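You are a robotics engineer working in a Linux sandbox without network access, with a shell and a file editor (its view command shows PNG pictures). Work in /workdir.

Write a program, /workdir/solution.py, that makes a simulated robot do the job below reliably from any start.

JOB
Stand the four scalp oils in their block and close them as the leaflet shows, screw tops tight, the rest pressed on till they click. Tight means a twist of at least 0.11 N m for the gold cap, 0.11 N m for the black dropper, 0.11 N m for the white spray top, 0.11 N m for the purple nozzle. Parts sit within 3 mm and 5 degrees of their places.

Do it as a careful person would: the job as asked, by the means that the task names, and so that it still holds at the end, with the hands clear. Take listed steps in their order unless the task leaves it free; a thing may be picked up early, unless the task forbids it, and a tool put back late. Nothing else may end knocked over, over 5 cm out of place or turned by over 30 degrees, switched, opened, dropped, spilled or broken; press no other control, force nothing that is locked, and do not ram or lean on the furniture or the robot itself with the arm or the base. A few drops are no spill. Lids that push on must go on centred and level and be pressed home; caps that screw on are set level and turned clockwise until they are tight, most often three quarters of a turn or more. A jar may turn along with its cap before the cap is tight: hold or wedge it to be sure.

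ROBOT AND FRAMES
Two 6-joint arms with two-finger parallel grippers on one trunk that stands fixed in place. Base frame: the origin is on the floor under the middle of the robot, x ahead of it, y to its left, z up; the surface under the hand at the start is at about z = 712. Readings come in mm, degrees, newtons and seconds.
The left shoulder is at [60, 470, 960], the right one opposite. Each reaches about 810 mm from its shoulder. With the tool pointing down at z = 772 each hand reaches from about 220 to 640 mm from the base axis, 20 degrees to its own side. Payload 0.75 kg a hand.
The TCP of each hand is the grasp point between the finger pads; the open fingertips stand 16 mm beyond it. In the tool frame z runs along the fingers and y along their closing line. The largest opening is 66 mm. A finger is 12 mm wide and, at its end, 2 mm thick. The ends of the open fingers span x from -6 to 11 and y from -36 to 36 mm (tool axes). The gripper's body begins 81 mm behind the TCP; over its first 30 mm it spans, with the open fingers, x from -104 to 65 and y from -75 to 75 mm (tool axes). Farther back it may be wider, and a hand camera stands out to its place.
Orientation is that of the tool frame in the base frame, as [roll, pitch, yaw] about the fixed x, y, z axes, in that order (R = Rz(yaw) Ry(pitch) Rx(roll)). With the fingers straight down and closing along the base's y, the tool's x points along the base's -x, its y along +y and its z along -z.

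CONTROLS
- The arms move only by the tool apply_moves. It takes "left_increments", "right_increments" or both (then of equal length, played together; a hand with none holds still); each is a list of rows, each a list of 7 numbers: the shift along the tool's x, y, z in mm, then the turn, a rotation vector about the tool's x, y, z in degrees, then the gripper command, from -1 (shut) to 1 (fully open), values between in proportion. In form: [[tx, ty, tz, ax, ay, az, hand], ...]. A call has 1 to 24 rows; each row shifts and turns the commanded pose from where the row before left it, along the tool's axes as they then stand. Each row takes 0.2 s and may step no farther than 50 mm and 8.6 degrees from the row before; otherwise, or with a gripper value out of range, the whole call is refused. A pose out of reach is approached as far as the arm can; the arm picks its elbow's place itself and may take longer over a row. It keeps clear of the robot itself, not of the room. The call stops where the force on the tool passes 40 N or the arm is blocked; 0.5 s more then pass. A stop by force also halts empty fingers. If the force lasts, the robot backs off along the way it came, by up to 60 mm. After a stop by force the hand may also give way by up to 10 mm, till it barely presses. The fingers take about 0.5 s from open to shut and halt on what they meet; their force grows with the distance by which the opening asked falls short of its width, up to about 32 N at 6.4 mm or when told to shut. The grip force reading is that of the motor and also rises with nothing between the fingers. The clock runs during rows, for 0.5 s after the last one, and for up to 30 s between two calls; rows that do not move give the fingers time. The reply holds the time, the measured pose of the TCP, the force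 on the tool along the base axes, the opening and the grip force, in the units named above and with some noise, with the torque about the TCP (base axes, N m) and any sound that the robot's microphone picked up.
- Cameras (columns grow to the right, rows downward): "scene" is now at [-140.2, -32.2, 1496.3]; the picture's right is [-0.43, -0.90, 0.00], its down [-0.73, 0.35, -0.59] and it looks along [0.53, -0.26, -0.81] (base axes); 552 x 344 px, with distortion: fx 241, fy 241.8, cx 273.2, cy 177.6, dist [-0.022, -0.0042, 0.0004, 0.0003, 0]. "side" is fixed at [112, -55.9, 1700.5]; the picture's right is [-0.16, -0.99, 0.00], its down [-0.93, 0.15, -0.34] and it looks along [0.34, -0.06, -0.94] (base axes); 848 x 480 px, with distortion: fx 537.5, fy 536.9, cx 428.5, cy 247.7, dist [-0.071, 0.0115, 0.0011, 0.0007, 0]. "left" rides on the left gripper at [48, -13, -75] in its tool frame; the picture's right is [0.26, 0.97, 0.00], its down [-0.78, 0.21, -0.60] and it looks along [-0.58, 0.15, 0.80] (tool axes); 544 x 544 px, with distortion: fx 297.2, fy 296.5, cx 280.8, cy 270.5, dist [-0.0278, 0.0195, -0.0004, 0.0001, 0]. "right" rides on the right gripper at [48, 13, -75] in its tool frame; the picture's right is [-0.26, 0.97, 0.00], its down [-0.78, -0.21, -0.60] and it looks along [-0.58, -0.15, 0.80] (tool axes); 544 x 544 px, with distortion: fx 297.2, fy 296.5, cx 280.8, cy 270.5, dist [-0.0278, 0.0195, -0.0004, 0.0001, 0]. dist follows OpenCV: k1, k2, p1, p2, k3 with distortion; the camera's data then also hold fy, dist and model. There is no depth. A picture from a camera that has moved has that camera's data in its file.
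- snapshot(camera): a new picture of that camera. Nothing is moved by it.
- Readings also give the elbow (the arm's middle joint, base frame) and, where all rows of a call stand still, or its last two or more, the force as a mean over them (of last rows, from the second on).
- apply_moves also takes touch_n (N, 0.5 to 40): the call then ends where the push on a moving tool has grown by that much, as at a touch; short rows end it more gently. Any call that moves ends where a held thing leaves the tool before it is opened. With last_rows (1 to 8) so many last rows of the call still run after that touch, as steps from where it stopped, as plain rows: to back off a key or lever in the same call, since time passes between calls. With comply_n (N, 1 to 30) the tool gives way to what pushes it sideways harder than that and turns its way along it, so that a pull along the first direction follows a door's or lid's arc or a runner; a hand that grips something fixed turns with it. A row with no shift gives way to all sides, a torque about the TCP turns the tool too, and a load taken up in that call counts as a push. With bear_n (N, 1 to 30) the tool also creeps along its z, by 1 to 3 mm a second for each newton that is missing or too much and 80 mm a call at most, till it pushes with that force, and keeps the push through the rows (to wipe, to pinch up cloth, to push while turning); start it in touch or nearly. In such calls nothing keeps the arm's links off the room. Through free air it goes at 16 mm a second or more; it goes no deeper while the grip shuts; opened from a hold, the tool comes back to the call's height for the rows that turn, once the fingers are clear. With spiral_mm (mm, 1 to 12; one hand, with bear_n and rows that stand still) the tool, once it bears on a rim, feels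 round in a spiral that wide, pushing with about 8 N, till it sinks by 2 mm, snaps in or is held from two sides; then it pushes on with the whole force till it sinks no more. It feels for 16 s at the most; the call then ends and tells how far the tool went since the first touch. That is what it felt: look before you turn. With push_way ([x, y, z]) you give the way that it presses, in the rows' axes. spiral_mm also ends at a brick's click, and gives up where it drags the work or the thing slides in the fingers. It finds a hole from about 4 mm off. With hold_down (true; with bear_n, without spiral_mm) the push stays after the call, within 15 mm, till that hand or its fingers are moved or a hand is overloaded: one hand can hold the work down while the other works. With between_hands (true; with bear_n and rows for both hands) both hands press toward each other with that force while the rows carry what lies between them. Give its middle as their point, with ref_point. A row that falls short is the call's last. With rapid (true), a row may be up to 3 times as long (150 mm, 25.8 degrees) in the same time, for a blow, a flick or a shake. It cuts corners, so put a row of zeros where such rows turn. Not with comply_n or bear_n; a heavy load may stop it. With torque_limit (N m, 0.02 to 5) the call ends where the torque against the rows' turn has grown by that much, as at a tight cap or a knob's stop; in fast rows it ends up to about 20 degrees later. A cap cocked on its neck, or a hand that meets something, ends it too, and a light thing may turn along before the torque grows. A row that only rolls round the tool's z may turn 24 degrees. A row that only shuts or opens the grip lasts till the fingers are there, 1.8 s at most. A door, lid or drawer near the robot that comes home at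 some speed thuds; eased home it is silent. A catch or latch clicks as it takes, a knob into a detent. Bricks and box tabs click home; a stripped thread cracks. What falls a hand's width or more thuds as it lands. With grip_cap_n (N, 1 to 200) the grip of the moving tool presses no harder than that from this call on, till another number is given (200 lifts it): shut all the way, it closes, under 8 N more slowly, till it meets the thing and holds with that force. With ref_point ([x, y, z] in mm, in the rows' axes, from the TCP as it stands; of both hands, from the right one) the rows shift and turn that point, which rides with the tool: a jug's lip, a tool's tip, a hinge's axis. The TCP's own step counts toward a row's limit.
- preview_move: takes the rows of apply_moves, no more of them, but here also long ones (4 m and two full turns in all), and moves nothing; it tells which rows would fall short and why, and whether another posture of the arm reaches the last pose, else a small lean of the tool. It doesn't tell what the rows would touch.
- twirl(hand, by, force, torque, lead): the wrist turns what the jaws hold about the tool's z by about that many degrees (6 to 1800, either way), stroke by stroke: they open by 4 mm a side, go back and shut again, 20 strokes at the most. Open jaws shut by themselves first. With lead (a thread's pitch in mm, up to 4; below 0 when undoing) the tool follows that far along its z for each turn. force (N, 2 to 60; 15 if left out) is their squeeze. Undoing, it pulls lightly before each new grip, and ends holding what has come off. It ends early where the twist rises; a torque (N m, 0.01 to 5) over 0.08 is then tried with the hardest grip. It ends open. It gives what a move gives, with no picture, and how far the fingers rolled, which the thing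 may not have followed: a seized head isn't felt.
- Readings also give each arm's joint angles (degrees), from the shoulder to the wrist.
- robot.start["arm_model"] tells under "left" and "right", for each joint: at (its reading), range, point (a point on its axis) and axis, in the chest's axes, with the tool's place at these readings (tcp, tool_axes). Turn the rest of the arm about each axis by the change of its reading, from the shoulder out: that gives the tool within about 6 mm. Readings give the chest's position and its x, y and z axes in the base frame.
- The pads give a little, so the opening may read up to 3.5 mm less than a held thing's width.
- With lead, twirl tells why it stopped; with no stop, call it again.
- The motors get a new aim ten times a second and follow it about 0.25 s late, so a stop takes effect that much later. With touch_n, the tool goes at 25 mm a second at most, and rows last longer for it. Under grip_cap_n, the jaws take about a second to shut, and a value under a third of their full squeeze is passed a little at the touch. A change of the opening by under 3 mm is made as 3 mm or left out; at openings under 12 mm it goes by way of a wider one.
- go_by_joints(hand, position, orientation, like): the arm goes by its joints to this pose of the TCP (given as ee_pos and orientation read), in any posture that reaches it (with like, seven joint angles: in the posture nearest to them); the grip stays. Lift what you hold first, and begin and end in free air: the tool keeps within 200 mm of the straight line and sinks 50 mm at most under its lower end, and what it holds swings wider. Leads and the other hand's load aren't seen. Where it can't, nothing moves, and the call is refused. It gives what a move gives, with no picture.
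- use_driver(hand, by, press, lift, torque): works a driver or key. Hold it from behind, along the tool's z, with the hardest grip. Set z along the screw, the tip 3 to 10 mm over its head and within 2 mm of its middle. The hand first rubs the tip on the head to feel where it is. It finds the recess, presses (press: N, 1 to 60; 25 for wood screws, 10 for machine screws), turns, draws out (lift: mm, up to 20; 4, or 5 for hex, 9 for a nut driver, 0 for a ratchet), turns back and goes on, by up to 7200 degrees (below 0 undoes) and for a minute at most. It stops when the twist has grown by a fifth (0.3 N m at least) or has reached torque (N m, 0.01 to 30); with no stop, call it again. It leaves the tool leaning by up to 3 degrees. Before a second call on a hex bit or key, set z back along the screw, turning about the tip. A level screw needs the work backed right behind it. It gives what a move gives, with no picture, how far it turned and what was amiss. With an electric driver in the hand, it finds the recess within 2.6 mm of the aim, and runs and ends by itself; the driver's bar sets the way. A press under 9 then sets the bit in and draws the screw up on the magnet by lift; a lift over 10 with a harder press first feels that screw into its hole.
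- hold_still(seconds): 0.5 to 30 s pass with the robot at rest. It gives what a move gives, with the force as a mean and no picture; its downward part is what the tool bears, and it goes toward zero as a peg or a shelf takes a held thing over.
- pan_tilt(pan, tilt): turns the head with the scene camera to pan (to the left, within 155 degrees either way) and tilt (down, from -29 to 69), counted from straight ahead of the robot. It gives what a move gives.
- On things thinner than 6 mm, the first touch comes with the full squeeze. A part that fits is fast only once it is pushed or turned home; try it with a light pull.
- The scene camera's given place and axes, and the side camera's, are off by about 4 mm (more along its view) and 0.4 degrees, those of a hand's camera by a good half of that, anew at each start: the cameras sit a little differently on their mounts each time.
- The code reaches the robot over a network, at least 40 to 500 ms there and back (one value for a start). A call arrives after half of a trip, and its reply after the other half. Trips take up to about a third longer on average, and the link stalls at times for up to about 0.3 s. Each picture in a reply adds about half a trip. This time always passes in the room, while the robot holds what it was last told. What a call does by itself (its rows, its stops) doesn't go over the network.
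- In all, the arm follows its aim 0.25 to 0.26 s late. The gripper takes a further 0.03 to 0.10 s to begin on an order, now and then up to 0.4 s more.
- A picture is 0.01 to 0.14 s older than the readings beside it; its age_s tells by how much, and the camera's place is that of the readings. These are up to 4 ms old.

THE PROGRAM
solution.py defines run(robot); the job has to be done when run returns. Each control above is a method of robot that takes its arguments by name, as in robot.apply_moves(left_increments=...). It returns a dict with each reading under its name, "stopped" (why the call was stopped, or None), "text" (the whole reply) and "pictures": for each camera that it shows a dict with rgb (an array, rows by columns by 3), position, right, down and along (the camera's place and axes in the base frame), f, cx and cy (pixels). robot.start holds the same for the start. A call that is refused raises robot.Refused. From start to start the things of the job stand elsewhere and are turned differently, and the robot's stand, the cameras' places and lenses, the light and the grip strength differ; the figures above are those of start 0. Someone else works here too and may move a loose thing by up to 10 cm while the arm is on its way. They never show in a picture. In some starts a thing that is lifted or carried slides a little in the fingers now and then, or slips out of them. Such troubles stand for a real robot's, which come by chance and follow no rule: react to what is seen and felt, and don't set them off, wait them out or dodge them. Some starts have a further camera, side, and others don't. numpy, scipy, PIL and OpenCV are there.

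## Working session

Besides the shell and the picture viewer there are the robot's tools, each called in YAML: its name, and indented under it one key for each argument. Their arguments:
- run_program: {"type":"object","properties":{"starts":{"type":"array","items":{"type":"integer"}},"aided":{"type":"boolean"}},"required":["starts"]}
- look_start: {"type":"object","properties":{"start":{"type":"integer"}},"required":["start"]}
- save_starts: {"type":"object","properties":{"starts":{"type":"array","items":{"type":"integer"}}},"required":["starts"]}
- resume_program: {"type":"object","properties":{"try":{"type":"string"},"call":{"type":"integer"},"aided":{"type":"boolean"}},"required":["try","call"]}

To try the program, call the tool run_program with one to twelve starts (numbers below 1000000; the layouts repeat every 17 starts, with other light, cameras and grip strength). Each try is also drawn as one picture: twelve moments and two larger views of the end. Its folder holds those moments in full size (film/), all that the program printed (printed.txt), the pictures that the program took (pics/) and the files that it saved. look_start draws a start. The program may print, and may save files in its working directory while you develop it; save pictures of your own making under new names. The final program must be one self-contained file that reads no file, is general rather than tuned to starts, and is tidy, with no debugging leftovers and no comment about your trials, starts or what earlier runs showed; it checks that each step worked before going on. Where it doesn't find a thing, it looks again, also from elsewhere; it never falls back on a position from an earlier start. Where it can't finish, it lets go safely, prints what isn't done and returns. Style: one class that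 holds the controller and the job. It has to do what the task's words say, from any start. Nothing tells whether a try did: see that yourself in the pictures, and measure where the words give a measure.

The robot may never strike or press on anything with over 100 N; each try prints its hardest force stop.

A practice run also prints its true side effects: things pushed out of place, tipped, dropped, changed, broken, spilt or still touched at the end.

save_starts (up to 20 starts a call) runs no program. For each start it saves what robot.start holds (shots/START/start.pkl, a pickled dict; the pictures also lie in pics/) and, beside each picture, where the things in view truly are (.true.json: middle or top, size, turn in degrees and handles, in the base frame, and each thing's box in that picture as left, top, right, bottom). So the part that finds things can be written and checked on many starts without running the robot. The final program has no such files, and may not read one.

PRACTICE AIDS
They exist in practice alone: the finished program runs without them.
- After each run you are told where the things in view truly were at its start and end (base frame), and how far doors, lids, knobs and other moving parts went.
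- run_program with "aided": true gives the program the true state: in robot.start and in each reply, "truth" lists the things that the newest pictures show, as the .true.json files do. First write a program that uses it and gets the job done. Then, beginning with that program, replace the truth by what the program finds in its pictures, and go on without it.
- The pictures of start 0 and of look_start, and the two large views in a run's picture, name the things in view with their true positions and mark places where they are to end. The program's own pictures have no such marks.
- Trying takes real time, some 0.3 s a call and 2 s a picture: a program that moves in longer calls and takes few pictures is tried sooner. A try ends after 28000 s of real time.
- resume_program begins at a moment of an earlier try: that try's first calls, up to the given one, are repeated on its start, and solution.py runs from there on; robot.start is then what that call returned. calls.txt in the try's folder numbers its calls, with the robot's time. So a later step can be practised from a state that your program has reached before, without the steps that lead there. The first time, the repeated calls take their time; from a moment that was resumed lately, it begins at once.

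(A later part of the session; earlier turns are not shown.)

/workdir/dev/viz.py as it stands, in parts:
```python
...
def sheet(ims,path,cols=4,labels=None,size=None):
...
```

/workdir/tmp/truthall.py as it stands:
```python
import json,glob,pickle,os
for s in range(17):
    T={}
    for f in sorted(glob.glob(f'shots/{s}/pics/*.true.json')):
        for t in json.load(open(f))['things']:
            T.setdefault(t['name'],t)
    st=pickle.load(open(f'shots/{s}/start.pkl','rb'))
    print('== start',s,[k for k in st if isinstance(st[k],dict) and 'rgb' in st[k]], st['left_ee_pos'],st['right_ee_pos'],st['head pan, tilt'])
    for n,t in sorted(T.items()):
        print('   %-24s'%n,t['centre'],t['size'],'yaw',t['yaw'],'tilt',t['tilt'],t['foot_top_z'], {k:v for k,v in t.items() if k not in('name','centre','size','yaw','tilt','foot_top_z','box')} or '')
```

View /workdir/tmp/a.png

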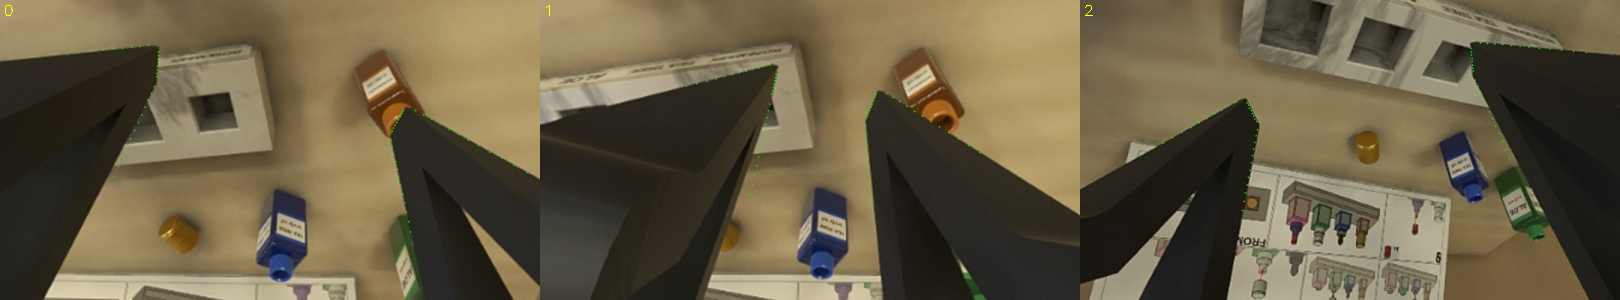

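```bash
cd /workdir; ls; ls dev tmp runs; cat dev/kin.py
```

```text
dev
pics
runs
shots
solution.py
start0
tmp
dev:
__pycache__
ba.py
cal5.py
errfit.py
errfit2.py
fingerfit.py
kin.py
sfm.py
viz.py

runs:
002_start0
003_start5
004_start5
005_start5
006_start5
006_start8
007_start5

tmp:
a.png
b.png
blockT5.pkl
cal5.pkl
scene0.png
scene1.png
scene2.png
side0.png
side1.png
side2.png
true5.pkl
truthall.py
import numpy as np
from scipy.spatial.transform import Rotation as Rot
D=np.pi/180
def rx(a): c,s=np.cos(a),np.sin(a); return np.array([[1,0,0],[0,c,-s],[0,s,c]])
def ry(a): c,s=np.cos(a),np.sin(a); return np.array([[c,0,s],[0,1,0],[-s,0,c]])
def rz(a): c,s=np.cos(a),np.sin(a); return np.array([[c,-s,0],[s,c,0],[0,0,1]])
def pose(R,p):
    T=np.eye(4);T[:3,:3]=R;T[:3,3]=p;return T
def inv(T): return pose(T[:3,:3].T,-T[:3,:3].T@T[:3,3])
def rv(R): return Rot.from_matrix(R).as_rotvec()
def rm(v): return Rot.from_rotvec(v).as_matrix()
def read_pose(r,h): return pose(Rot.from_euler('xyz',r[h+'_orientation'],degrees=True).as_matrix(),r[h+'_ee_pos'])
SH={'left':np.array([60,470,960.]),'right':np.array([60,-470,960.])}
SG={'left':np.array([-1,1,1,-1,1,-1.]),'right':np.ones(6)}
L1=np.hypot(300,59.55);A1=np.arctan2(59.55,300);L2=300.;L3=199.75
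RT=np.array([[0,0,1],[0,1,0],[-1,0,0.]])
def read_q(r,h): return np.array(r[h+'_joint angles'])[[0,1,3,4,5,6]]*SG[h]*D
def fk(h,q):
    R0=rz(q[0]); e=SH[h]+R0@ry(q[1])@np.array([59.55,0,300.])
    R=R0@ry(q[1]+q[2]-np.pi/2); w=e+R[:,0]*L2
    R=R@rx(q[3])@ry(q[4])@rx(q[5])
    return pose(R@RT,w+R[:,0]*L3)
def ik(h,T,flip=False):
    w=T[:3,3]-T[:3,2]*L3-SH[h]
    q0=np.arctan2(w[1],w[0]); r=np.hypot(w[0],w[1]); d=np.linalg.norm(w)
    c=(d*d-L1*L1-L2*L2)/(2*L1*L2)
    if abs(c)>1: return None
    g=np.arccos(c); up=np.arctan2(r,w[2])-np.arctan2(L2*np.sin(g),L1+L2*np.cos(g))
    q1=up-A1; q2=g+A1
    M=(rz(q0)@ry(q1+q2-np.pi/2)).T@T[:3,:3]@RT.T
    s=-1 if flip else 1
    q4=s*np.arccos(np.clip(M[0,0],-1,1)); q3=np.arctan2(s*M[1,0],-s*M[2,0]); q5=np.arctan2(s*M[0,1],s*M[0,2])
    return np.array([q0,q1,q2,q3,q4,q5])
def tool(p,az=0,lean=0,roll=0):
    """az: heading; lean: fingers point outward along the heading by this much"""
    return pose(rz(az*D)@ry(-lean*D)@np.diag([-1,1,-1.])@rz(roll*D),p)
CAM={'left':np.array([48,-13,-75.]),'right':np.array([48,13,-75.])}
class Bot:
    def __init__(s,robot):
        s.r=robot; s.last=robot.start; s.cmd={h:read_pose(s.last,h) for h in SH}; s.grip={h:1. for h in SH}; s.log=[]
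    def play(s,h,Ts,grip=None,**kw):
        if grip is not None: s.grip[h]=grip
        rows=[]
        for T in Ts:
            d=inv(s.cmd[h])@T; rows.append([*map(float,d[:3,3]),*map(float,rv(d[:3,:3])/D),float(s.grip[h])]); s.cmd[h]=T
        for i in range(0,len(rows),24):
            s.last=s.r.apply_moves(**{h+'_increments':rows[i:i+24]},**kw)
            if s.last['stopped']: print('STOP',s.last['stopped']); break
        return s.last
    def line(s,h,T,mm=30,deg=7,still=0,**kw):
        A=s.cmd[h]; v=rv(A[:3,:3].T@T[:3,:3]); d=T[:3,3]-A[:3,3]
        n=max(1,int(np.ceil(max(np.linalg.norm(d)/mm,np.linalg.norm(v)/D/deg))))
        return s.play(h,[pose(A[:3,:3]@rm(v*k/n),A[:3,3]+d*k/n) for k in range(1,n+1)]+[T]*still,**kw)
    def joints(s,h,q,still=0,**kw):
        a=ik(h,s.cmd[h]); n=1
        while True:
            Ts=[fk(h,a+(q-a)*k/n) for k in range(n+1)]
            ds=[inv(A)@B for A,B in zip(Ts,Ts[1:])]
            if all(np.linalg.norm(d[:3,3])<40 and np.linalg.norm(rv(d[:3,:3]))<8*D for d in ds): break
            n+=1
        return s.play(h,Ts[1:]+[Ts[-1]]*still,**kw)
    def snap(s,cam,tag=''):
        r=s.r.snapshot(camera=cam); p=dict(r['pictures'][cam])
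        s.log.append(dict(cam=cam,tag=tag,pic=p,read={k:v for k,v in s.last.items() if k not in('pictures','truth','arm_model')},cmd={h:s.cmd[h].copy() for h in SH},truth=r.get('truth')))
        return p
def meas_q(r,h):
    q=ik(h,read_pose(r,h)); return q
def heading(h,p): return np.degrees(np.arctan2(p[1]-SH[h][1],p[0]-SH[h][0]))
def cam_R(h):
    s=1 if h=='left' else -1
    a=np.array([-0.58,0.15*s,0.80]);a/=np.linalg.norm(a); r=np.array([0.26*s,0.97,0]); r-=a*(r@a); r/=np.linalg.norm(r)
    return np.stack([r,np.cross(a,r),a],1)
def view(h,P,dist,az,lean,roll=0,up=12):
    T=tool([0,0,0],az,lean,roll); ray=cam_R(h)@np.array([0,-np.sin(up*D),np.cos(up*D)])
    T[:3,3]=np.array(P)-T[:3,:3]@(CAM[h]+ray*dist); return T
```

```bash
cd /workdir; cat dev/viz.py; cat dev/sfm.py; cat dev/cal5.py; cat dev/errfit2.py; cat dev/fingerfit.py
```

```text
import cv2,numpy as np,pickle
def sheet(ims,path,cols=4,labels=None,size=None):
    ims=[np.ascontiguousarray(i) for i in ims]
    if size: ims=[cv2.resize(i,(size,size*i.shape[0]//i.shape[1]),interpolation=cv2.INTER_AREA if size<i.shape[1] else cv2.INTER_CUBIC) for i in ims]
    H=max(i.shape[0] for i in ims);W=max(i.shape[1] for i in ims)
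    rows=-(-len(ims)//cols); S=np.zeros((rows*H,cols*W,3),np.uint8)
    for k,i in enumerate(ims):
        y,x=k//cols*H,k%cols*W; S[y:y+i.shape[0],x:x+i.shape[1]]=i
        cv2.putText(S,str(labels[k] if labels is not None else k),(x+3,y+15),0,.5,(255,255,0),1)
    cv2.imwrite(path,S[...,::-1])
def crop(im,c,r,z=1):
    p=cv2.copyMakeBorder(im,r,r,r,r,cv2.BORDER_CONSTANT); x,y=[int(np.clip(round(v),0,im.shape[1-k]-1)) for k,v in enumerate(c)]
    return cv2.resize(p[y:y+2*r,x:x+2*r],None,fx=z,fy=z,interpolation=cv2.INTER_CUBIC)
def cam_T(p):
    T=np.eye(4);R=np.stack([p['right'],p['down'],p['along']],1);u,_,vt=np.linalg.svd(R);T[:3,:3]=u@vt;T[:3,3]=p['position'];return T
def proj(p,X,T=None):
    T=cam_T(p) if T is None else T
    Y=(np.atleast_2d(X)-T[:3,3])@T[:3,:3]; x=Y[:,0]/Y[:,2];y=Y[:,1]/Y[:,2];r2=x*x+y*y;k1,k2,p1,p2,k3=p['dist']
    g=1+r2*(k1+r2*(k2+r2*k3))
    return np.stack([p['f']*(x*g+2*p1*x*y+p2*(r2+2*x*x))+p['cx'],p['fy']*(y*g+p1*(r2+2*y*y)+2*p2*x*y)+p['cy']],1)
COL=[(200,0,0),(0,140,0),(0,0,220),(200,120,0),(150,0,150),(0,150,150),(90,90,90),(0,0,0)]
def plot(series,title='',w=400,h=260,ylim=None,dots=False):
    im=np.full((h,w,3),255,np.uint8); series=[(np.arange(len(s)),np.asarray(s)) if not isinstance(s,tuple) else (np.asarray(s[0]),np.asarray(s[1])) for s in series]
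    X=np.concatenate([s[0] for s in series]);Y=np.concatenate([s[1] for s in series]); x0,x1=X.min(),X.max()+1e-9; y0,y1=ylim or (np.nanmin(Y),np.nanmax(Y)+1e-9)
    f=lambda x,y:np.stack([45+(x-x0)/(x1-x0)*(w-55),h-18-(y-y0)/(y1-y0)*(h-38)],-1).round().astype(np.int32)
    for y in np.linspace(y0,y1,5):
        p=f(np.array([x0,x1]),np.array([y,y])); cv2.line(im,tuple(map(int,p[0])),tuple(map(int,p[1])),(225,225,225)); cv2.putText(im,'%.3g'%y,(0,int(p[0][1])+4),0,.38,(0,0,0))
    cv2.putText(im,'%.3g'%x0,(40,h-3),0,.38,(0,0,0));cv2.putText(im,'%.3g'%x1,(w-40,h-3),0,.38,(0,0,0));cv2.putText(im,title,(60,13),0,.45,(0,0,0))
    for k,(x,y) in enumerate(series):
        if dots:
            for p in f(x,y): cv2.circle(im,tuple(map(int,p)),2,COL[k%8],-1)
        else: cv2.polylines(im,[f(x,y)],False,COL[k%8],1,cv2.LINE_AA)
    return im
def rectify(p,Tc,O,U,V,ur,vr,z=4,grid=10,gamma=1.):
    u=np.arange(ur[0],ur[1],1/z);v=np.arange(vr[0],vr[1],1/z); uu,vv=np.meshgrid(u,v)
    X=np.array(O)+uu.reshape(-1,1)*np.array(U)+vv.reshape(-1,1)*np.array(V)
    m=proj(p,X,Tc).reshape(*uu.shape,2).astype(np.float32)
    im=cv2.remap(((p['rgb']/255.)**gamma*255).astype(np.uint8),m[...,0],m[...,1],cv2.INTER_CUBIC); ov=im.copy()
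    for a in range(int(np.ceil(ur[0]/grid))*grid,int(ur[1]),grid):
        x=int(round((a-ur[0])*z)); cv2.line(ov,(x,0),(x,im.shape[0]),(0,255,255) if a else (255,0,0)); cv2.putText(im,str(a),(x+1,im.shape[0]-4),0,.35,(255,255,255))
    for a in range(int(np.ceil(vr[0]/grid))*grid,int(vr[1]),grid):
        y=int(round((a-vr[0])*z)); cv2.line(ov,(0,y),(im.shape[1],y),(0,255,255) if a else (255,0,0)); cv2.putText(im,str(a),(0,y-1),0,.35,(255,255,255))
    return cv2.addWeighted(im,.78,ov,.22,0)
"""dev: true camera poses from SIFT tie points + block edges"""
import sys; sys.path.insert(0,'/workdir/dev')
from viz import *; from kin import *
from scipy.optimize import least_squares
from scipy.sparse import lil_matrix
def K(p): return np.array([[p['f'],0,p['cx']],[0,p['fy'],p['cy']],[0,0,1]])
def undist(p,uv): return cv2.undistortPoints(np.asarray(uv,float).reshape(-1,1,2),K(p),np.array(p['dist'])).reshape(-1,2)
def block_edges(g):
    # block frame: x along base x, y along base y, z=0 at the top
    P=[];Tn=[];N=[];kind=[]
    def rect(cx,cy,hx,hy,z,k,step):
        for ax in (0,1):
            for s in (-1,1):
                h=(hx,hy); n=max(3,int(2*h[1-ax]/step))
                for t in (np.arange(n)+.5)/n*2-1:
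                    p=[cx,cy,z]; p[ax]+=s*h[ax]; p[1-ax]+=t*(h[1-ax]-1.5); P.append(p); e=[0,0,0]; e[1-ax]=1; Tn.append(e); e=[0,0,0]; e[ax]=s; N.append(e); kind.append(k)
    rect(0,0,36,132,0,-1,5)
    for k in range(4):
        h=g[4+k]/2; rect(0,g[k],h,h,0,k,4 if 1 else 0) if 0 else None
        n=8
        for ax in (0,1):
            for s in (-1,1):
                for t in (np.arange(n)+.5)/n*2-1:
                    p=[0,g[k],0.]; p[ax]+=s*h; p[1-ax]+=t*(h-2); P.append(p); e=[0,0,0]; e[1-ax]=1; Tn.append(e); e=[0,0,0]; e[ax]=-s; N.append(e); kind.append(k)
    return np.array(P,float),np.array(Tn,float),np.array(N,float),np.array(kind)
def profiles(img,uv,n,r,step=.5):
    s=np.arange(-r,r+1e-6,step); t=np.stack([-n[:,1],n[:,0]],1); out=0
    for a in (-1.5,0,1.5):
        m=(uv[:,None]+n[:,None]*s[None,:,None]+a*t[:,None]).astype(np.float32)
        out=out+cv2.remap(img,m[...,0],m[...,1],cv2.INTER_LINEAR,borderMode=cv2.BORDER_REPLICATE)
    return s,out/3
def normals(p,T,P,Tn,N):
    uv=proj(p,P,T); t=proj(p,P+Tn*.5,T)-uv; t/=np.linalg.norm(t,axis=1)[:,None]; n=np.stack([-t[:,1],t[:,0]],1)
    n*=np.sign(((proj(p,P+N*.5,T)-uv)*n).sum(1))[:,None]; return uv,n
def pert(T,x): return pose(rm(x[:3]*D)@T[:3,:3],T[:3,3]+x[3:6])
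def fingers(l):
    m=(cv2.GaussianBlur(l['pic']['rgb'],(0,0),1.5).max(2)<62).astype(np.uint8)
    n,lab,st,_=cv2.connectedComponentsWithStats(m); m=np.isin(lab,[i for i in range(1,n) if st[i,4]>3000]).astype(np.uint8)
    return cv2.dilate(m,np.ones((11,11)))
def measure(l,T,B,g,r):
    p=l['pic']; P,Tn,N,kind=block_edges(g); P=P+B
    uv,n=normals(p,T,P,Tn,N); ok=(uv>6).all(1)&(uv<537).all(1)&((P-T[:3,3])@T[:3,2]>20)
    u=np.clip(uv,0,543).astype(int); ok&=l['fm'][u[:,1],u[:,0]]==0
    s,pr=profiles(l['img'],uv,n,r+1); d=pr[:,2:]-pr[:,:-2]; s=s[1:-1]
    sc=np.where((kind>=0)[:,None],-d[...,0],np.sqrt(d[...,0]**2+4*d[...,1]**2+4*d[...,2]**2))
    sc2=sc*np.exp(-.5*(s/r*1.0)**2); k=np.clip(sc2.argmax(1),1,len(s)-2); i=np.arange(len(k))
    a,b,c=sc[i,k-1],sc[i,k],sc[i,k+1]; off=s[k]+.5*np.clip(.5*(a-c)/np.minimum(a-2*b+c,-1e-6),-1,1)
    ok&=b>1.0
    return ok,uv+n*off[:,None],n
def coarse(l,B,g):
    p=l['pic']; T0=cam_T(p); P,Tn,N,kind=block_edges(g); P=P+B
    gx=cv2.Sobel(cv2.GaussianBlur(l['img'][...,0],(0,0),1.5),cv2.CV_32F,1,0); gy=cv2.Sobel(cv2.GaussianBlur(l['img'][...,0],(0,0),1.5),cv2.CV_32F,0,1)
    gx[l['fm']>0]=0; gy[l['fm']>0]=0
    best=(-1e9,)
    for roll in np.arange(-7,7.1,1):
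      for dz in (-14,-7,0,7,14):
        T=pose(T0[:3,:3]@rz(roll*D),T0[:3,3]+[0,0,dz]); uv,n=normals(p,T,P,Tn,N); S=0
        R=40; GX=cv2.copyMakeBorder(gx,2*R,2*R,2*R,2*R,0);GY=cv2.copyMakeBorder(gy,2*R,2*R,2*R,2*R,0)
        for (x,y),nn in list(zip(uv.round().astype(int),n))[::2]:
            if 0<=x<544 and 0<=y<544: S=S+np.clip(-(GX[y+R:y+3*R+1,x+R:x+3*R+1]*nn[0]+GY[y+R:y+3*R+1,x+R:x+3*R+1]*nn[1]),-10,10)
        k=np.unravel_index(S.argmax(),S.shape)
        if S[k]>best[0]: best=(S[k],T,uv+[k[1]-R,k[0]-R])
    _,T,uv=best; ok=(uv>0).all(1)&(uv<544).all(1)
    x=least_squares(lambda x:np.r_[(proj(p,P[ok],pert(T,x))-uv[ok]).ravel(),x[3:]*2],np.zeros(6)).x
    return pert(T,x)
def refine(l,T,B,g):
    p=l['pic']; P=block_edges(g)[0]+B
    for r in (8,5,4,3,2):
        ok,e,n=measure(l,T,B,g,r)
        f=lambda x:((proj(p,P[ok],pert(T,x))-e[ok])*n[ok]).sum(1)
        x=least_squares(f,np.zeros(6),loss='cauchy',f_scale=r/4).x; res=f(x); T=pert(T,x)
    return T,res,(ok,e,n)
def prep(l):
    l['img']=cv2.GaussianBlur(cv2.cvtColor(l['pic']['rgb'].astype(np.float32)/255,cv2.COLOR_RGB2Lab),(0,0),.7); l['fm']=fingers(l)
if __name__=='__main__':
    L=[l for l in pickle.load(open('runs/005_start5/log.pkl','rb')) if l['tag']=='block']
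    B=np.array([446,90,746.]); g=np.array([93,31,-31,-93,31,38,42,46.])
    for l in L: prep(l); l['T']=coarse(l,B,g)
    for it in range(4):
        for l in L: l['T'],l['res'],l['m']=refine(l,l['T'],B,g)
        def f(g):
            P=block_edges(g)[0]+B
            return np.concatenate([((proj(l['pic'],P[l['m'][0]],l['T'])-l['m'][1][l['m'][0]])*l['m'][2][l['m'][0]]).sum(1) for l in L])
        g=least_squares(f,g,loss='cauchy',f_scale=.7).x; print(g.round(2),np.median(np.abs(f(g))))
    ims=[]
    for l in L:
        T0=cam_T(l['pic']); print(l['cam'],len(l['res']),'%.2f'%np.median(abs(l['res'])),(rv(l['T'][:3,:3]@T0[:3,:3].T)/D).round(2),(l['T'][:3,3]-T0[:3,3]).round(1))
        im=l['pic']['rgb'].copy()
        for u in proj(l['pic'],block_edges(g)[0]+B,l['T']).round().astype(int): cv2.circle(im,tuple(map(int,u)),1,(0,255,0),-1)
        ims.append(im[:330])
    sheet(ims,'tmp/a.png',6,size=272)
    pickle.dump([(l['T'],np.median(abs(l['res']))) for l in L],open('tmp/blockT5.pkl','wb'))
import sys; sys.path.insert(0,'/workdir/dev')
from errfit2 import *
def nominal(h): return pose(Rot.from_euler('xyz',[-36.65,0,75.17 if h=='left' else 104.83],degrees=True).as_matrix(),[47.7,-12.6 if h=='left' else 12.6,-75.3])
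def tool_true(h,r,x):
    q=read_q(r,h); p={'base':x[12:18]}
    return fkx(h,q+x[:6]*D,p)@inv(fk(h,q))@read_pose(r,h)
def cam_true(h,r,x,T0=None):
    if T0 is not None:
        q=read_q(r,h); return fkx(h,q+x[:6]*D,{'base':x[12:18]})@inv(fk(h,q))@T0@inv(nominal(h))@pose(rm(x[6:9]*D),x[9:12])@nominal(h)
    return tool_true(h,r,x)@pose(rm(x[6:9]*D),x[9:12])@nominal(h)
def fit5(h,usecam=False,P=np.array([446,90,746,1.])):
    data=[d for d in pickle.load(open('/workdir/tmp/true5.pkl','rb')) if d[0]==h]
    def res(x):
        out=[]
        for _,r,T0,T,_ in data:
            E=cam_true(h,r,x,T0 if usecam else None); out.append(np.r_[rv(E[:3,:3]@T[:3,:3].T)/D*3,(E@inv(T)@P-P)[:3]])
        return np.array(out)
    pr=np.r_[[4]*6,[.25]*3,[4]*3,[1]*3,[6]*3]
    x=least_squares(lambda x:np.r_[res(x).ravel()/.15,x/pr],np.zeros(18)).x
    r=res(x); print(h,usecam,r[:,:3].std(0)/3,r[:,3:].std(0),x); return x
if __name__=='__main__':
    for h in SH: fit5(h,False)
    pickle.dump({h:fit5(h,True) for h in SH},open('/workdir/tmp/cal5.pkl','wb'))
import sys; sys.path.insert(0,'/workdir/dev')
from errfit import *
def fkx(h,q,p):
    z=np.zeros(6); b=p.get('base',z); ln=p.get('len',z); e=p.get('elb',z); w=p.get('wr',z)
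    T=pose(rm(b[:3]*D),SH[h]+b[3:])@pose(rz(q[0]),[0,0,0])@pose(np.eye(3),[ln[3],ln[4],0])@pose(ry(q[1]),[0,0,0])@pose(np.eye(3),np.array([59.55,0,300.])*(1+ln[0]/305))@pose(rm(e[:3]*D),[0,0,0])
    T=T@pose(ry(q[2]-np.pi/2),[0,0,0])@pose(rx(q[3]),[L2+ln[1],0,0])@pose(rm(w[:3]*D),w[3:])@pose(ry(q[4])@rx(q[5]),[0,0,0])@pose(RT,[L3,0,0])
    return T
def fit(data,h,terms,P=np.array([446,90,746,1.])):
    Q=[(r,T0,T,cmd) for c,r,T0,T,cmd in data if c==h]
    mount=np.mean([inv(read_pose(r,h))@T0 for r,T0,T,_ in Q],0); u,_,vt=np.linalg.svd(mount[:3,:3]); mount[:3,:3]=u@vt
    qs=[ik(h,T0@inv(mount)) for r,T0,T,_ in Q]; G=[grav(h,q) for q in qs]
    def res(x):
        p=dict(zip(terms,x.reshape(-1,6))); z=np.zeros(6); out=[]
        for (r,T0,T,_),q,g in zip(Q,qs,G):
            qq=q+D*(p.get('off',z)+p.get('comp',z)*g+p.get('back',z)*np.tanh(g/.05)+p.get('gain',z)*q+p.get('sin',z)*np.sin(q))
            m=p.get('mount',z)
            E=fkx(h,qq,p)@pose(rm(m[:3]*D),m[3:])@mount; Pc=inv(T)@P
            out.append(np.r_[rv(E[:3,:3]@T[:3,:3].T)/D*3,(E@Pc-P)[:3]])
        return np.array(out)
    s=least_squares(lambda x:np.r_[res(x).ravel(),x*.03],np.zeros(6*len(terms)))
    r=res(s.x); print(h,terms,'rms deg',r[:,:3].std(0)/3,'mm',r[:,3:].std(0))
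    sd=np.sqrt(np.diag(np.linalg.inv(s.jac.T@s.jac)))*.15
    for t,v,d in zip(terms,s.x.reshape(-1,6),sd.reshape(-1,6)): print('    ',t,v,d)
if __name__=='__main__':
  data=pickle.load(open('tmp/true5.pkl','rb'))
  for h in SH:
    for terms in (['off','base'],['off','mount','base'],['off','mount','base','len'],['off','mount','base','gain']):
        fit(data,h,terms)
import sys; sys.path.insert(0,'dev')
from cal5 import *
from sfm import profiles
C=pickle.load(open('tmp/cal5.pkl','rb')); L7=pickle.load(open('runs/007_start5/log.pkl','rb')); L5=pickle.load(open('runs/005_start5/log.pkl','rb'))
V=[l for l in L7 if l['tag']=='open'][:5]+[l for l in L5 if l['tag']=='block'][::3]
def pts(g,gap):
    xa,xb,zt,sa,sb,yb,sy,y0=g; P=[];T=[];N=[]
    for s in(-1,1):
        for t in np.linspace(2,30,12):
            P.append([xa-sa*t,s*(gap/2+y0),zt-t]);T.append([-sa,0,-1]);N.append([-1,0,0])
            P.append([xb+sb*t,s*(gap/2+y0+yb+sy*t),zt-t]);T.append([sb,s*sy,-1]);N.append([1,0,0])
        for t in np.linspace(.15,.85,8): P.append([xa+(xb-xa)*t,s*(gap/2+y0),zt]);T.append([1,0,0]);N.append([0,-s,.2])
    return map(lambda a:np.array(a,float),(P,T,N))
from sfm import normals
g=np.array([-2,9,16,.37,.28,1.2,.42,0]); g0=g.copy()
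for l in V:
    l['T']=pose(rm(C[l['cam']][6:9]*D),C[l['cam']][9:12])@nominal(l['cam']); l['gap']=l['read'][l['cam']+'_finger_gap']
    l['img']=cv2.GaussianBlur(l['pic']['rgb'].astype(np.float32).mean(2),(0,0),.7)
for r in (14,8,4,3,3):
    M=[]
    for l in V:
        P,T,N=pts(g,l['gap']); uv,n=normals(l['pic'],l['T'],P,T,N); s,pr=profiles(l['img'],uv,n,r); d=pr[:,2:]-pr[:,:-2]; k=np.clip(d.argmax(1),1,d.shape[1]-2); i=np.arange(len(k))
        a,b,c=d[i,k-1],d[i,k],d[i,k+1]; M.append((uv+n*(s[1:-1][k]+.5*np.clip(.5*(a-c)/np.minimum(a-2*b+c,-1e-6),-1,1))[:,None],n,b>12))
    f=lambda g:[((proj(l['pic'],next(pts(g,l['gap'])),l['T'])-e)*n).sum(1)*ok for l,(e,n,ok) in zip(V,M)]
    g=least_squares(lambda g:np.r_[np.concatenate(f(g)),(g-g0)/np.array([2,2,.3,.1,.1,.5,.1,.3])],g,loss='cauchy',f_scale=1).x
    print(g,np.median(np.abs(np.concatenate(f(g)))))
for l,r in zip(V,f(g)):
    r=r.reshape(2,-1); print(l['cam'],l['gap'],np.c_[np.median(r[:,0:24:2],1),np.median(r[:,1:24:2],1),np.median(r[:,24:],1)].ravel())
ims=[]
for l in (V[0],V[3],V[-1]):
    im=cv2.resize(l['pic']['rgb'],None,fx=2,fy=2,interpolation=cv2.INTER_CUBIC)
    for u in proj(l['pic'],next(pts(g,l['gap'])),l['T']): cv2.circle(im,(int(2*u[0]+1),int(2*u[1]+1)),1,(0,255,0),-1)
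    ims.append(im[300:800,100:1000])
sheet(ims,'tmp/a.png',3,size=540)
# friction
O=[pickle.load(open(f'runs/006_start{s}/out.pkl','rb')) for s in (5,8)]; n=len(O[0])//4
for o in O:
  for k in range(4):
    d=o[k*n:(k+1)*n]; e=np.array([x[2]-x[1] for x in d])/D; G=grav(d[0][0],d[0][1]); a=np.r_[e[8:13],e[46:52]].mean(0); b=e[23:37].mean(0)
    print(G[1:5],'mid',(a+b)/2,'half',np.abs(a-b)/2)
```

View /workdir/start0/pics/000_scene.png

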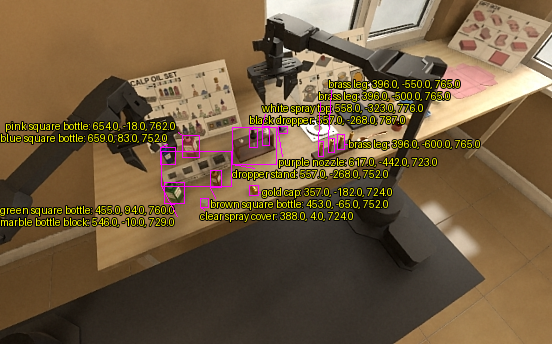

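```bash
cd /workdir; python3 - <<'E'
import sys; sys.path.insert(0,'dev')
from viz import *
L=pickle.load(open('runs/005_start5/log.pkl','rb'))
print([(i,l['cam'],l['tag']) for i,l in enumerate(L) if l['tag']!='block'])
P=[l for l in L if l['tag']!='block']
sheet([l['pic']['rgb'] for l in P][:24],'tmp/a.png',6,labels=[l['tag'] for l in P],size=300)
E
python3 tmp/truthall.py | head -60; cat dev/errfit.py | head -30
```

```text
[(20, 'left', 'brown square bottle'), (21, 'left', 'brown square bottle'), (22, 'left', 'brown square bottle'), (23, 'left', 'brown square bottle'), (24, 'left', 'blue square bottle'), (25, 'left', 'blue square bottle'), (26, 'left', 'blue square bottle'), (27, 'left', 'blue square bottle'), (28, 'left', 'green square bottle'), (29, 'left', 'green square bottle'), (30, 'left', 'green square bottle'), (31, 'left', 'green square bottle'), (32, 'left', 'pink square bottle'), (33, 'left', 'pink square bottle'), (34, 'left', 'pink square bottle'), (35, 'left', 'pink square bottle'), (36, 'left', 'gold cap'), (37, 'left', 'clear spray cover'), (38, 'left', 'clear spray cover'), (39, 'left', 'clear spray cover'), (40, 'left', 'clear spray cover'), (56, 'right', 'roller ball plug'), (57, 'right', 'roller ball plug'), (58, 'right', 'roller ball plug'), (59, 'right', 'roller ball plug'), (60, 'right', 'black dropper'), (61, 'right', 'black dropper'), (62, 'right', 'black dropper'), (63, 'right', 'black dropper'), (64, 'right', 'white spray top'), (65, 'right', 'white spray top'), (66, 'right', 'white spray top'), (67, 'right', 'white spray top'), (68, 'right', 'purple nozzle'), (69, 'right', 'purple nozzle'), (70, 'right', 'purple nozzle'), (71, 'right', 'purple nozzle'), (72, 'right', 'red tip cap'), (73, 'right', 'red tip cap'), (74, 'right', 'red tip cap'),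 (75, 'right', 'red tip cap')]
== start 0 [] [347.1, 60.1, 1030.6] [422.0, -303.5, 1059.9] [-25.7, 53.7]
   black dropper            [557.0, -268.0, 787.0] [26.0, 25.0, 98.0] yaw 1.0 tilt 0 [738.0, 835.0] 
   blue square bottle       [659.0, 83.0, 752.0] [34.0, 34.0, 80.0] yaw -73.0 tilt 0 [712.0, 792.0] 
   brass leg                [396.0, -500.0, 765.0] [14.0, 14.0, 89.0] yaw 0.0 tilt 0 [721.0, 810.0] 
   brown square bottle      [453.0, -65.0, 752.0] [27.0, 27.0, 80.0] yaw 140.0 tilt 0 [712.0, 792.0] 
   clear spray cover        [388.0, 4.0, 724.0] [24.0, 23.0, 25.0] yaw -151.0 tilt 0 [712.0, 737.0] 
   dropper stand            [557.0, -268.0, 752.0] [170.0, 80.0, 80.0] yaw -89.0 tilt 0 [712.0, 792.0] 
   gold cap                 [357.0, -182.0, 724.0] [26.0, 25.0, 32.0] yaw -89.0 tilt 89 [712.0, 737.0] 
   green square bottle      [455.0, 94.0, 760.0] [38.0, 38.0, 96.0] yaw 139.0 tilt 0 [712.0, 808.0] 
   marble bottle block      [546.0, -10.0, 729.0] [264.0, 72.0, 34.0] yaw -90.0 tilt 0 [712.0, 746.0] 
   pink square bottle       [654.0, -18.0, 762.0] [42.0, 42.0, 100.0] yaw -118.0 tilt 0 [712.0, 812.0] 
   purple nozzle            [617.0, -442.0, 723.0] [30.0, 29.0, 48.0] yaw 8.0 tilt 110 [700.0, 745.0] 
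   red tip cap              [459.0, -173.0, 719.0] [14.0, 13.0, 21.0] yaw 151.0 tilt 89 [712.0, 725.0] 
   roller ball plug         [556.0, -213.0, 795.0] [16.0, 16.0, 22.0] yaw 1.0 tilt 0 [784.0, 806.0] 
   white spray top          [558.0, -323.0, 776.0] [28.0, 27.0, 105.0] yaw 1.0 tilt 0 [724.0, 828.0] 
== start 1 [] [331.4, 121.9, 1046.9] [336.7, -104.4, 1022.9] [0.7, 44.7]
   black dropper            [544.0, -163.0, 787.0] [26.0, 25.0, 98.0] yaw -5.0 tilt 0 [738.0, 835.0] 
   blue square bottle       [330.0, 140.0, 752.0] [34.0, 34.0, 80.0] yaw -135.0 tilt 0 [712.0, 792.0] 
   brass leg                [346.0, -400.0, 765.0] [14.0, 14.0, 89.0] yaw 0.0 tilt 0 [721.0, 810.0] 
   brown square bottle      [572.0, 323.0, 752.0] [27.0, 27.0, 80.0] yaw -37.0 tilt 0 [712.0, 792.0] 
   clear spray cover        [342.0, -193.0, 724.0] [24.0, 23.0, 25.0] yaw 50.0 tilt 0 [712.0, 737.0] 
   dropper stand            [544.0, -163.0, 752.0] [170.0, 80.0, 80.0] yaw -95.0 tilt 0 [712.0, 792.0] 
   gold cap                 [511.0, 268.0, 724.0] [26.0, 25.0, 32.0] yaw -167.0 tilt 89 [712.0, 737.0] 
   green square bottle      [414.0, 160.0, 760.0] [38.0, 38.0, 96.0] yaw -90.0 tilt 0 [712.0, 808.0] 
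   marble bottle block      [496.0, 90.0, 729.0] [264.0, 72.0, 34.0] yaw -90.0 tilt 0 [712.0, 746.0] 
   pink square bottle       [590.0, 66.0, 762.0] [42.0, 42.0, 100.0] yaw 123.0 tilt 0 [712.0, 812.0] 
   purple nozzle            [405.0, 42.0, 723.0] [30.0, 29.0, 48.0] yaw -129.0 tilt 110 [700.0, 745.0] 
   red tip cap              [322.0, -2.0, 719.0] [14.0, 13.0, 21.0] yaw 30.0 tilt 89 [712.0, 725.0] 
   roller ball plug         [549.0, -108.0, 795.0] [16.0, 16.0, 22.0] yaw -5.0 tilt 0 [784.0, 806.0] 
   white spray top          [539.0, -218.0, 776.0] [28.0, 27.0, 105.0] yaw -5.0 tilt 0 [724.0, 828.0] 
== start 2 [] [379.8, 282.9, 1011.5] [270.0, -101.5, 1063.2] [18.3, 62.4]
   black dropper            [464.0, -101.0, 787.0] [26.0, 25.0, 98.0] yaw -5.0 tilt 0 [738.0, 835.0] 
   blue square bottle       [466.0, 391.0, 752.0] [34.0, 34.0, 80.0] yaw 19.0 tilt 0 [712.0, 792.0] 
   brass leg                [296.0, -350.0, 765.0] [14.0, 14.0, 89.0] yaw 0.0 tilt 0 [721.0, 810.0] 
   brown square bottle      [293.0, 278.0, 752.0] [27.0, 27.0, 80.0] yaw -164.0 tilt 0 [712.0, 792.0] 
   clear spray cover        [534.0, 161.0, 724.0] [24.0, 23.0, 25.0] yaw 120.0 tilt 0 [712.0, 737.0] 
   dropper stand            [464.0, -101.0, 752.0] [170.0, 80.0, 80.0] yaw -95.0 tilt 0 [712.0, 792.0] 
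   gold cap                 [352.0, -111.0, 724.0] [26.0, 25.0, 32.0] yaw -134.0 tilt 89 [712.0, 737.0] 
   green square bottle      [328.0, 177.0, 760.0] [38.0, 38.0, 96.0] yaw -72.0 tilt 0 [712.0, 808.0] 
   leaflet                  [727.0, 128.0, 845.0] [420.0, 193.0, 265.0] yaw -84.0 tilt 0 [712.0, 977.0] 
   marble bottle block      [446.0, 140.0, 729.0] [264.0, 72.0, 34.0] yaw -90.0 tilt 0 [712.0, 746.0] 
   pink square bottle       [302.0, 425.0, 762.0] [42.0, 42.0, 100.0] yaw -97.0 tilt 0 [712.0, 812.0] 
   purple nozzle            [354.0, -240.0, 723.0] [30.0, 29.0, 48.0] yaw -60.0 tilt 110 [700.0, 745.0] 
   red tip cap              [536.0, -198.0, 719.0] [14.0, 13.0, 21.0] yaw 172.0 tilt 89 [712.0, 725.0] 
   roller ball plug         [468.0, -46.0, 795.0] [16.0, 16.0, 22.0] yaw -5.0 tilt 0 [784.0, 806.0] 
   white spray top          [460.0, -156.0, 776.0] [28.0, 27.0, 105.0] yaw -5.0 tilt 0 [724.0, 828.0] 
== start 3 [] [424.5, 292.5, 994.8] [427.7, -749.9, 930.5] [17.6, 46.0]
   beeswax candle           [296.0, -815.0, 732.0] [38.0, 37.0, 40.0] yaw 0.0 tilt 0 [712.0, 752.0] 
   black dropper            [543.0, -63.0, 787.0] [26.0, 25.0, 98.0] yaw 15.0 tilt 0 [738.0, 835.0] 
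   blue dish                [396.0, -930.0, 719.0] [215.0, 75.0, 14.0] yaw 0.0 tilt 0 [712.0, 726.0] 
   blue square bottle       [358.0, 483.0, 752.0] [34.0, 34.0, 80.0] yaw 70.0 tilt 0 [712.0, 792.0] 
   brown square bottle      [563.0, 222.0, 752.0] [27.0, 27.0, 80.0] yaw -43.0 tilt 0 [712.0, 792.0] 
   clear spray cover        [356.0, -214.0, 724.0] [24.0, 23.0, 25.0] yaw -121.0 tilt 0 [712.0, 737.0] 
   gold cap                 [446.0, -105.0, 724.0] [26.0, 25.0, 32.0] yaw -11.0 tilt 89 [712.0, 737.0] 
   green square bottle      [311.0, 235.0, 760.0] [38.0, 38.0, 96.0] yaw -37.0 tilt 0 [712.0, 808.0] 
   pink square bottle       [335.0, 407.0, 762.0] [42.0, 42.0, 100.0] yaw 57.0 tilt 0 [712.0, 812.0] 
   purple nozzle            [546.0, 125.0, 723.0] [30.0, 29.0, 48.0] yaw 32.0 tilt 110 [700.0, 745.0] 
   red candle cup           [296.0, -735.0, 727.0] [48.0, 48.0, 30.0] yaw 0.0 tilt 0 [712.0, 742.0] 
   red tip cap              [434.0, -40.0, 719.0] [14.0, 13.0, 21.0] yaw -10.0 tilt 89 [712.0, 725.0] 
   roller ball plug         [529.0, -10.0, 795.0] [16.0, 16.0, 22.0] yaw 15.0 tilt 0 [784.0, 806.0] 
import sys; sys.path.insert(0,'/workdir/dev')
from viz import *; from kin import *
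from scipy.optimize import least_squares
np.set_printoptions(precision=2,suppress=True,linewidth=200)
def frames(h,q):
    R0=rz(q[0]); e=SH[h]+R0@ry(q[1])@np.array([59.55,0,300.])
    R2=R0@ry(q[1]+q[2]-np.pi/2); w=e+R2[:,0]*L2; R3=R2@rx(q[3]); R4=R3@ry(q[4]); R5=R4@rx(q[5])
    return [SH[h],SH[h],e,e,w,w],[np.array([0,0,1.]),R0[:,1],R0[:,1],R2[:,0],R3[:,1],R4[:,0]],R2,R5
def grav(h,q):
    P,A,R2,R5=frames(h,q)
    ms=[(1,.8,SH[h]+(P[2]-SH[h])*.7),(2,.32,P[2]+R2[:,0]*105),(3,.41,P[2]+R2[:,0]*251),(4,.115,P[4]+R5[:,0]*47),(5,.6,P[4]+R5@[100,0,10])]
    return np.array([sum(m*9.81e-3*np.cross(c-P[j],[0,0,-1])@A[j] for k,m,c in ms if k>=j) for j in range(6)])
def fit(data,h,terms,verbose=True):
    Q=[];M=[]
    for c,r,T0,T,cmd in data:
        if c==h: Q.append((r,T0,T,cmd))
    mount=np.mean([inv(read_pose(r,h))@T0 for r,T0,T,_ in Q],0); u,_,vt=np.linalg.svd(mount[:3,:3]); mount[:3,:3]=u@vt
    qs=[ik(h,T0@inv(mount)) for r,T0,T,_ in Q]; G=[grav(h,q) for q in qs]
    def res(x):
        p=dict(zip(terms,x.reshape(-1,6))); z=np.zeros(6); out=[]
        for (r,T0,T,_),q,g in zip(Q,qs,G):
            qq=q+D*(p.get('off',z)+p.get('comp',z)*g+p.get('back',z)*np.tanh(g/.05)+p.get('gain',z)*q+p.get('sin',z)*np.sin(q))
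            m=p.get('mount',z); b=p.get('base',z)
            E=pose(rm(b[:3]*D),SH[h]+b[3:]-rm(b[:3]*D)@SH[h])@fk(h,qq)@mount@pose(rm(m[:3]*D),m[3:])
            P=np.array([446,90,746,1.]); Pc=inv(T)@P
            out.append(np.r_[rv(E[:3,:3]@T[:3,:3].T)/D*3,(E@Pc-P)[:3]])
        return np.array(out)
    s=least_squares(lambda x:np.r_[res(x).ravel(),x*.05],np.zeros(6*len(terms)))
    r=res(s.x); print(h,terms,'rms deg',r[:,:3].std(0)/3,'mm',r[:,3:].std(0))
    if verbose:Traceback (most recent call last):
  File "/workdir/tmp/truthall.py", line 10, in <module>
    print('   %-24s'%n,t['centre'],t['size'],'yaw',t['yaw'],'tilt',t['tilt'],t['foot_top_z'], {k:v for k,v in t.items() if k not in('name','centre','size','yaw','tilt','foot_top_z','box')} or '')
    ~~~~~^^^^^^^^^^^^^^^^^^^^^^^^^^^^^^^^^^^^^^^^^^^^^^^^^^^^^^^^^^^^^^^^^^^^^^^^^^^^^^^^^^^^^^^^^^^^^^^^^^^^^^^^^^^^^^^^^^^^^^^^^^^^^^^^^^^^^^^^^^^^^^^^^^^^^^^^^^^^^^^^^^^^^^^^^^^^^^^^^^^^^^^^^^
BrokenPipeError: [Errno 32] Broken pipe
```

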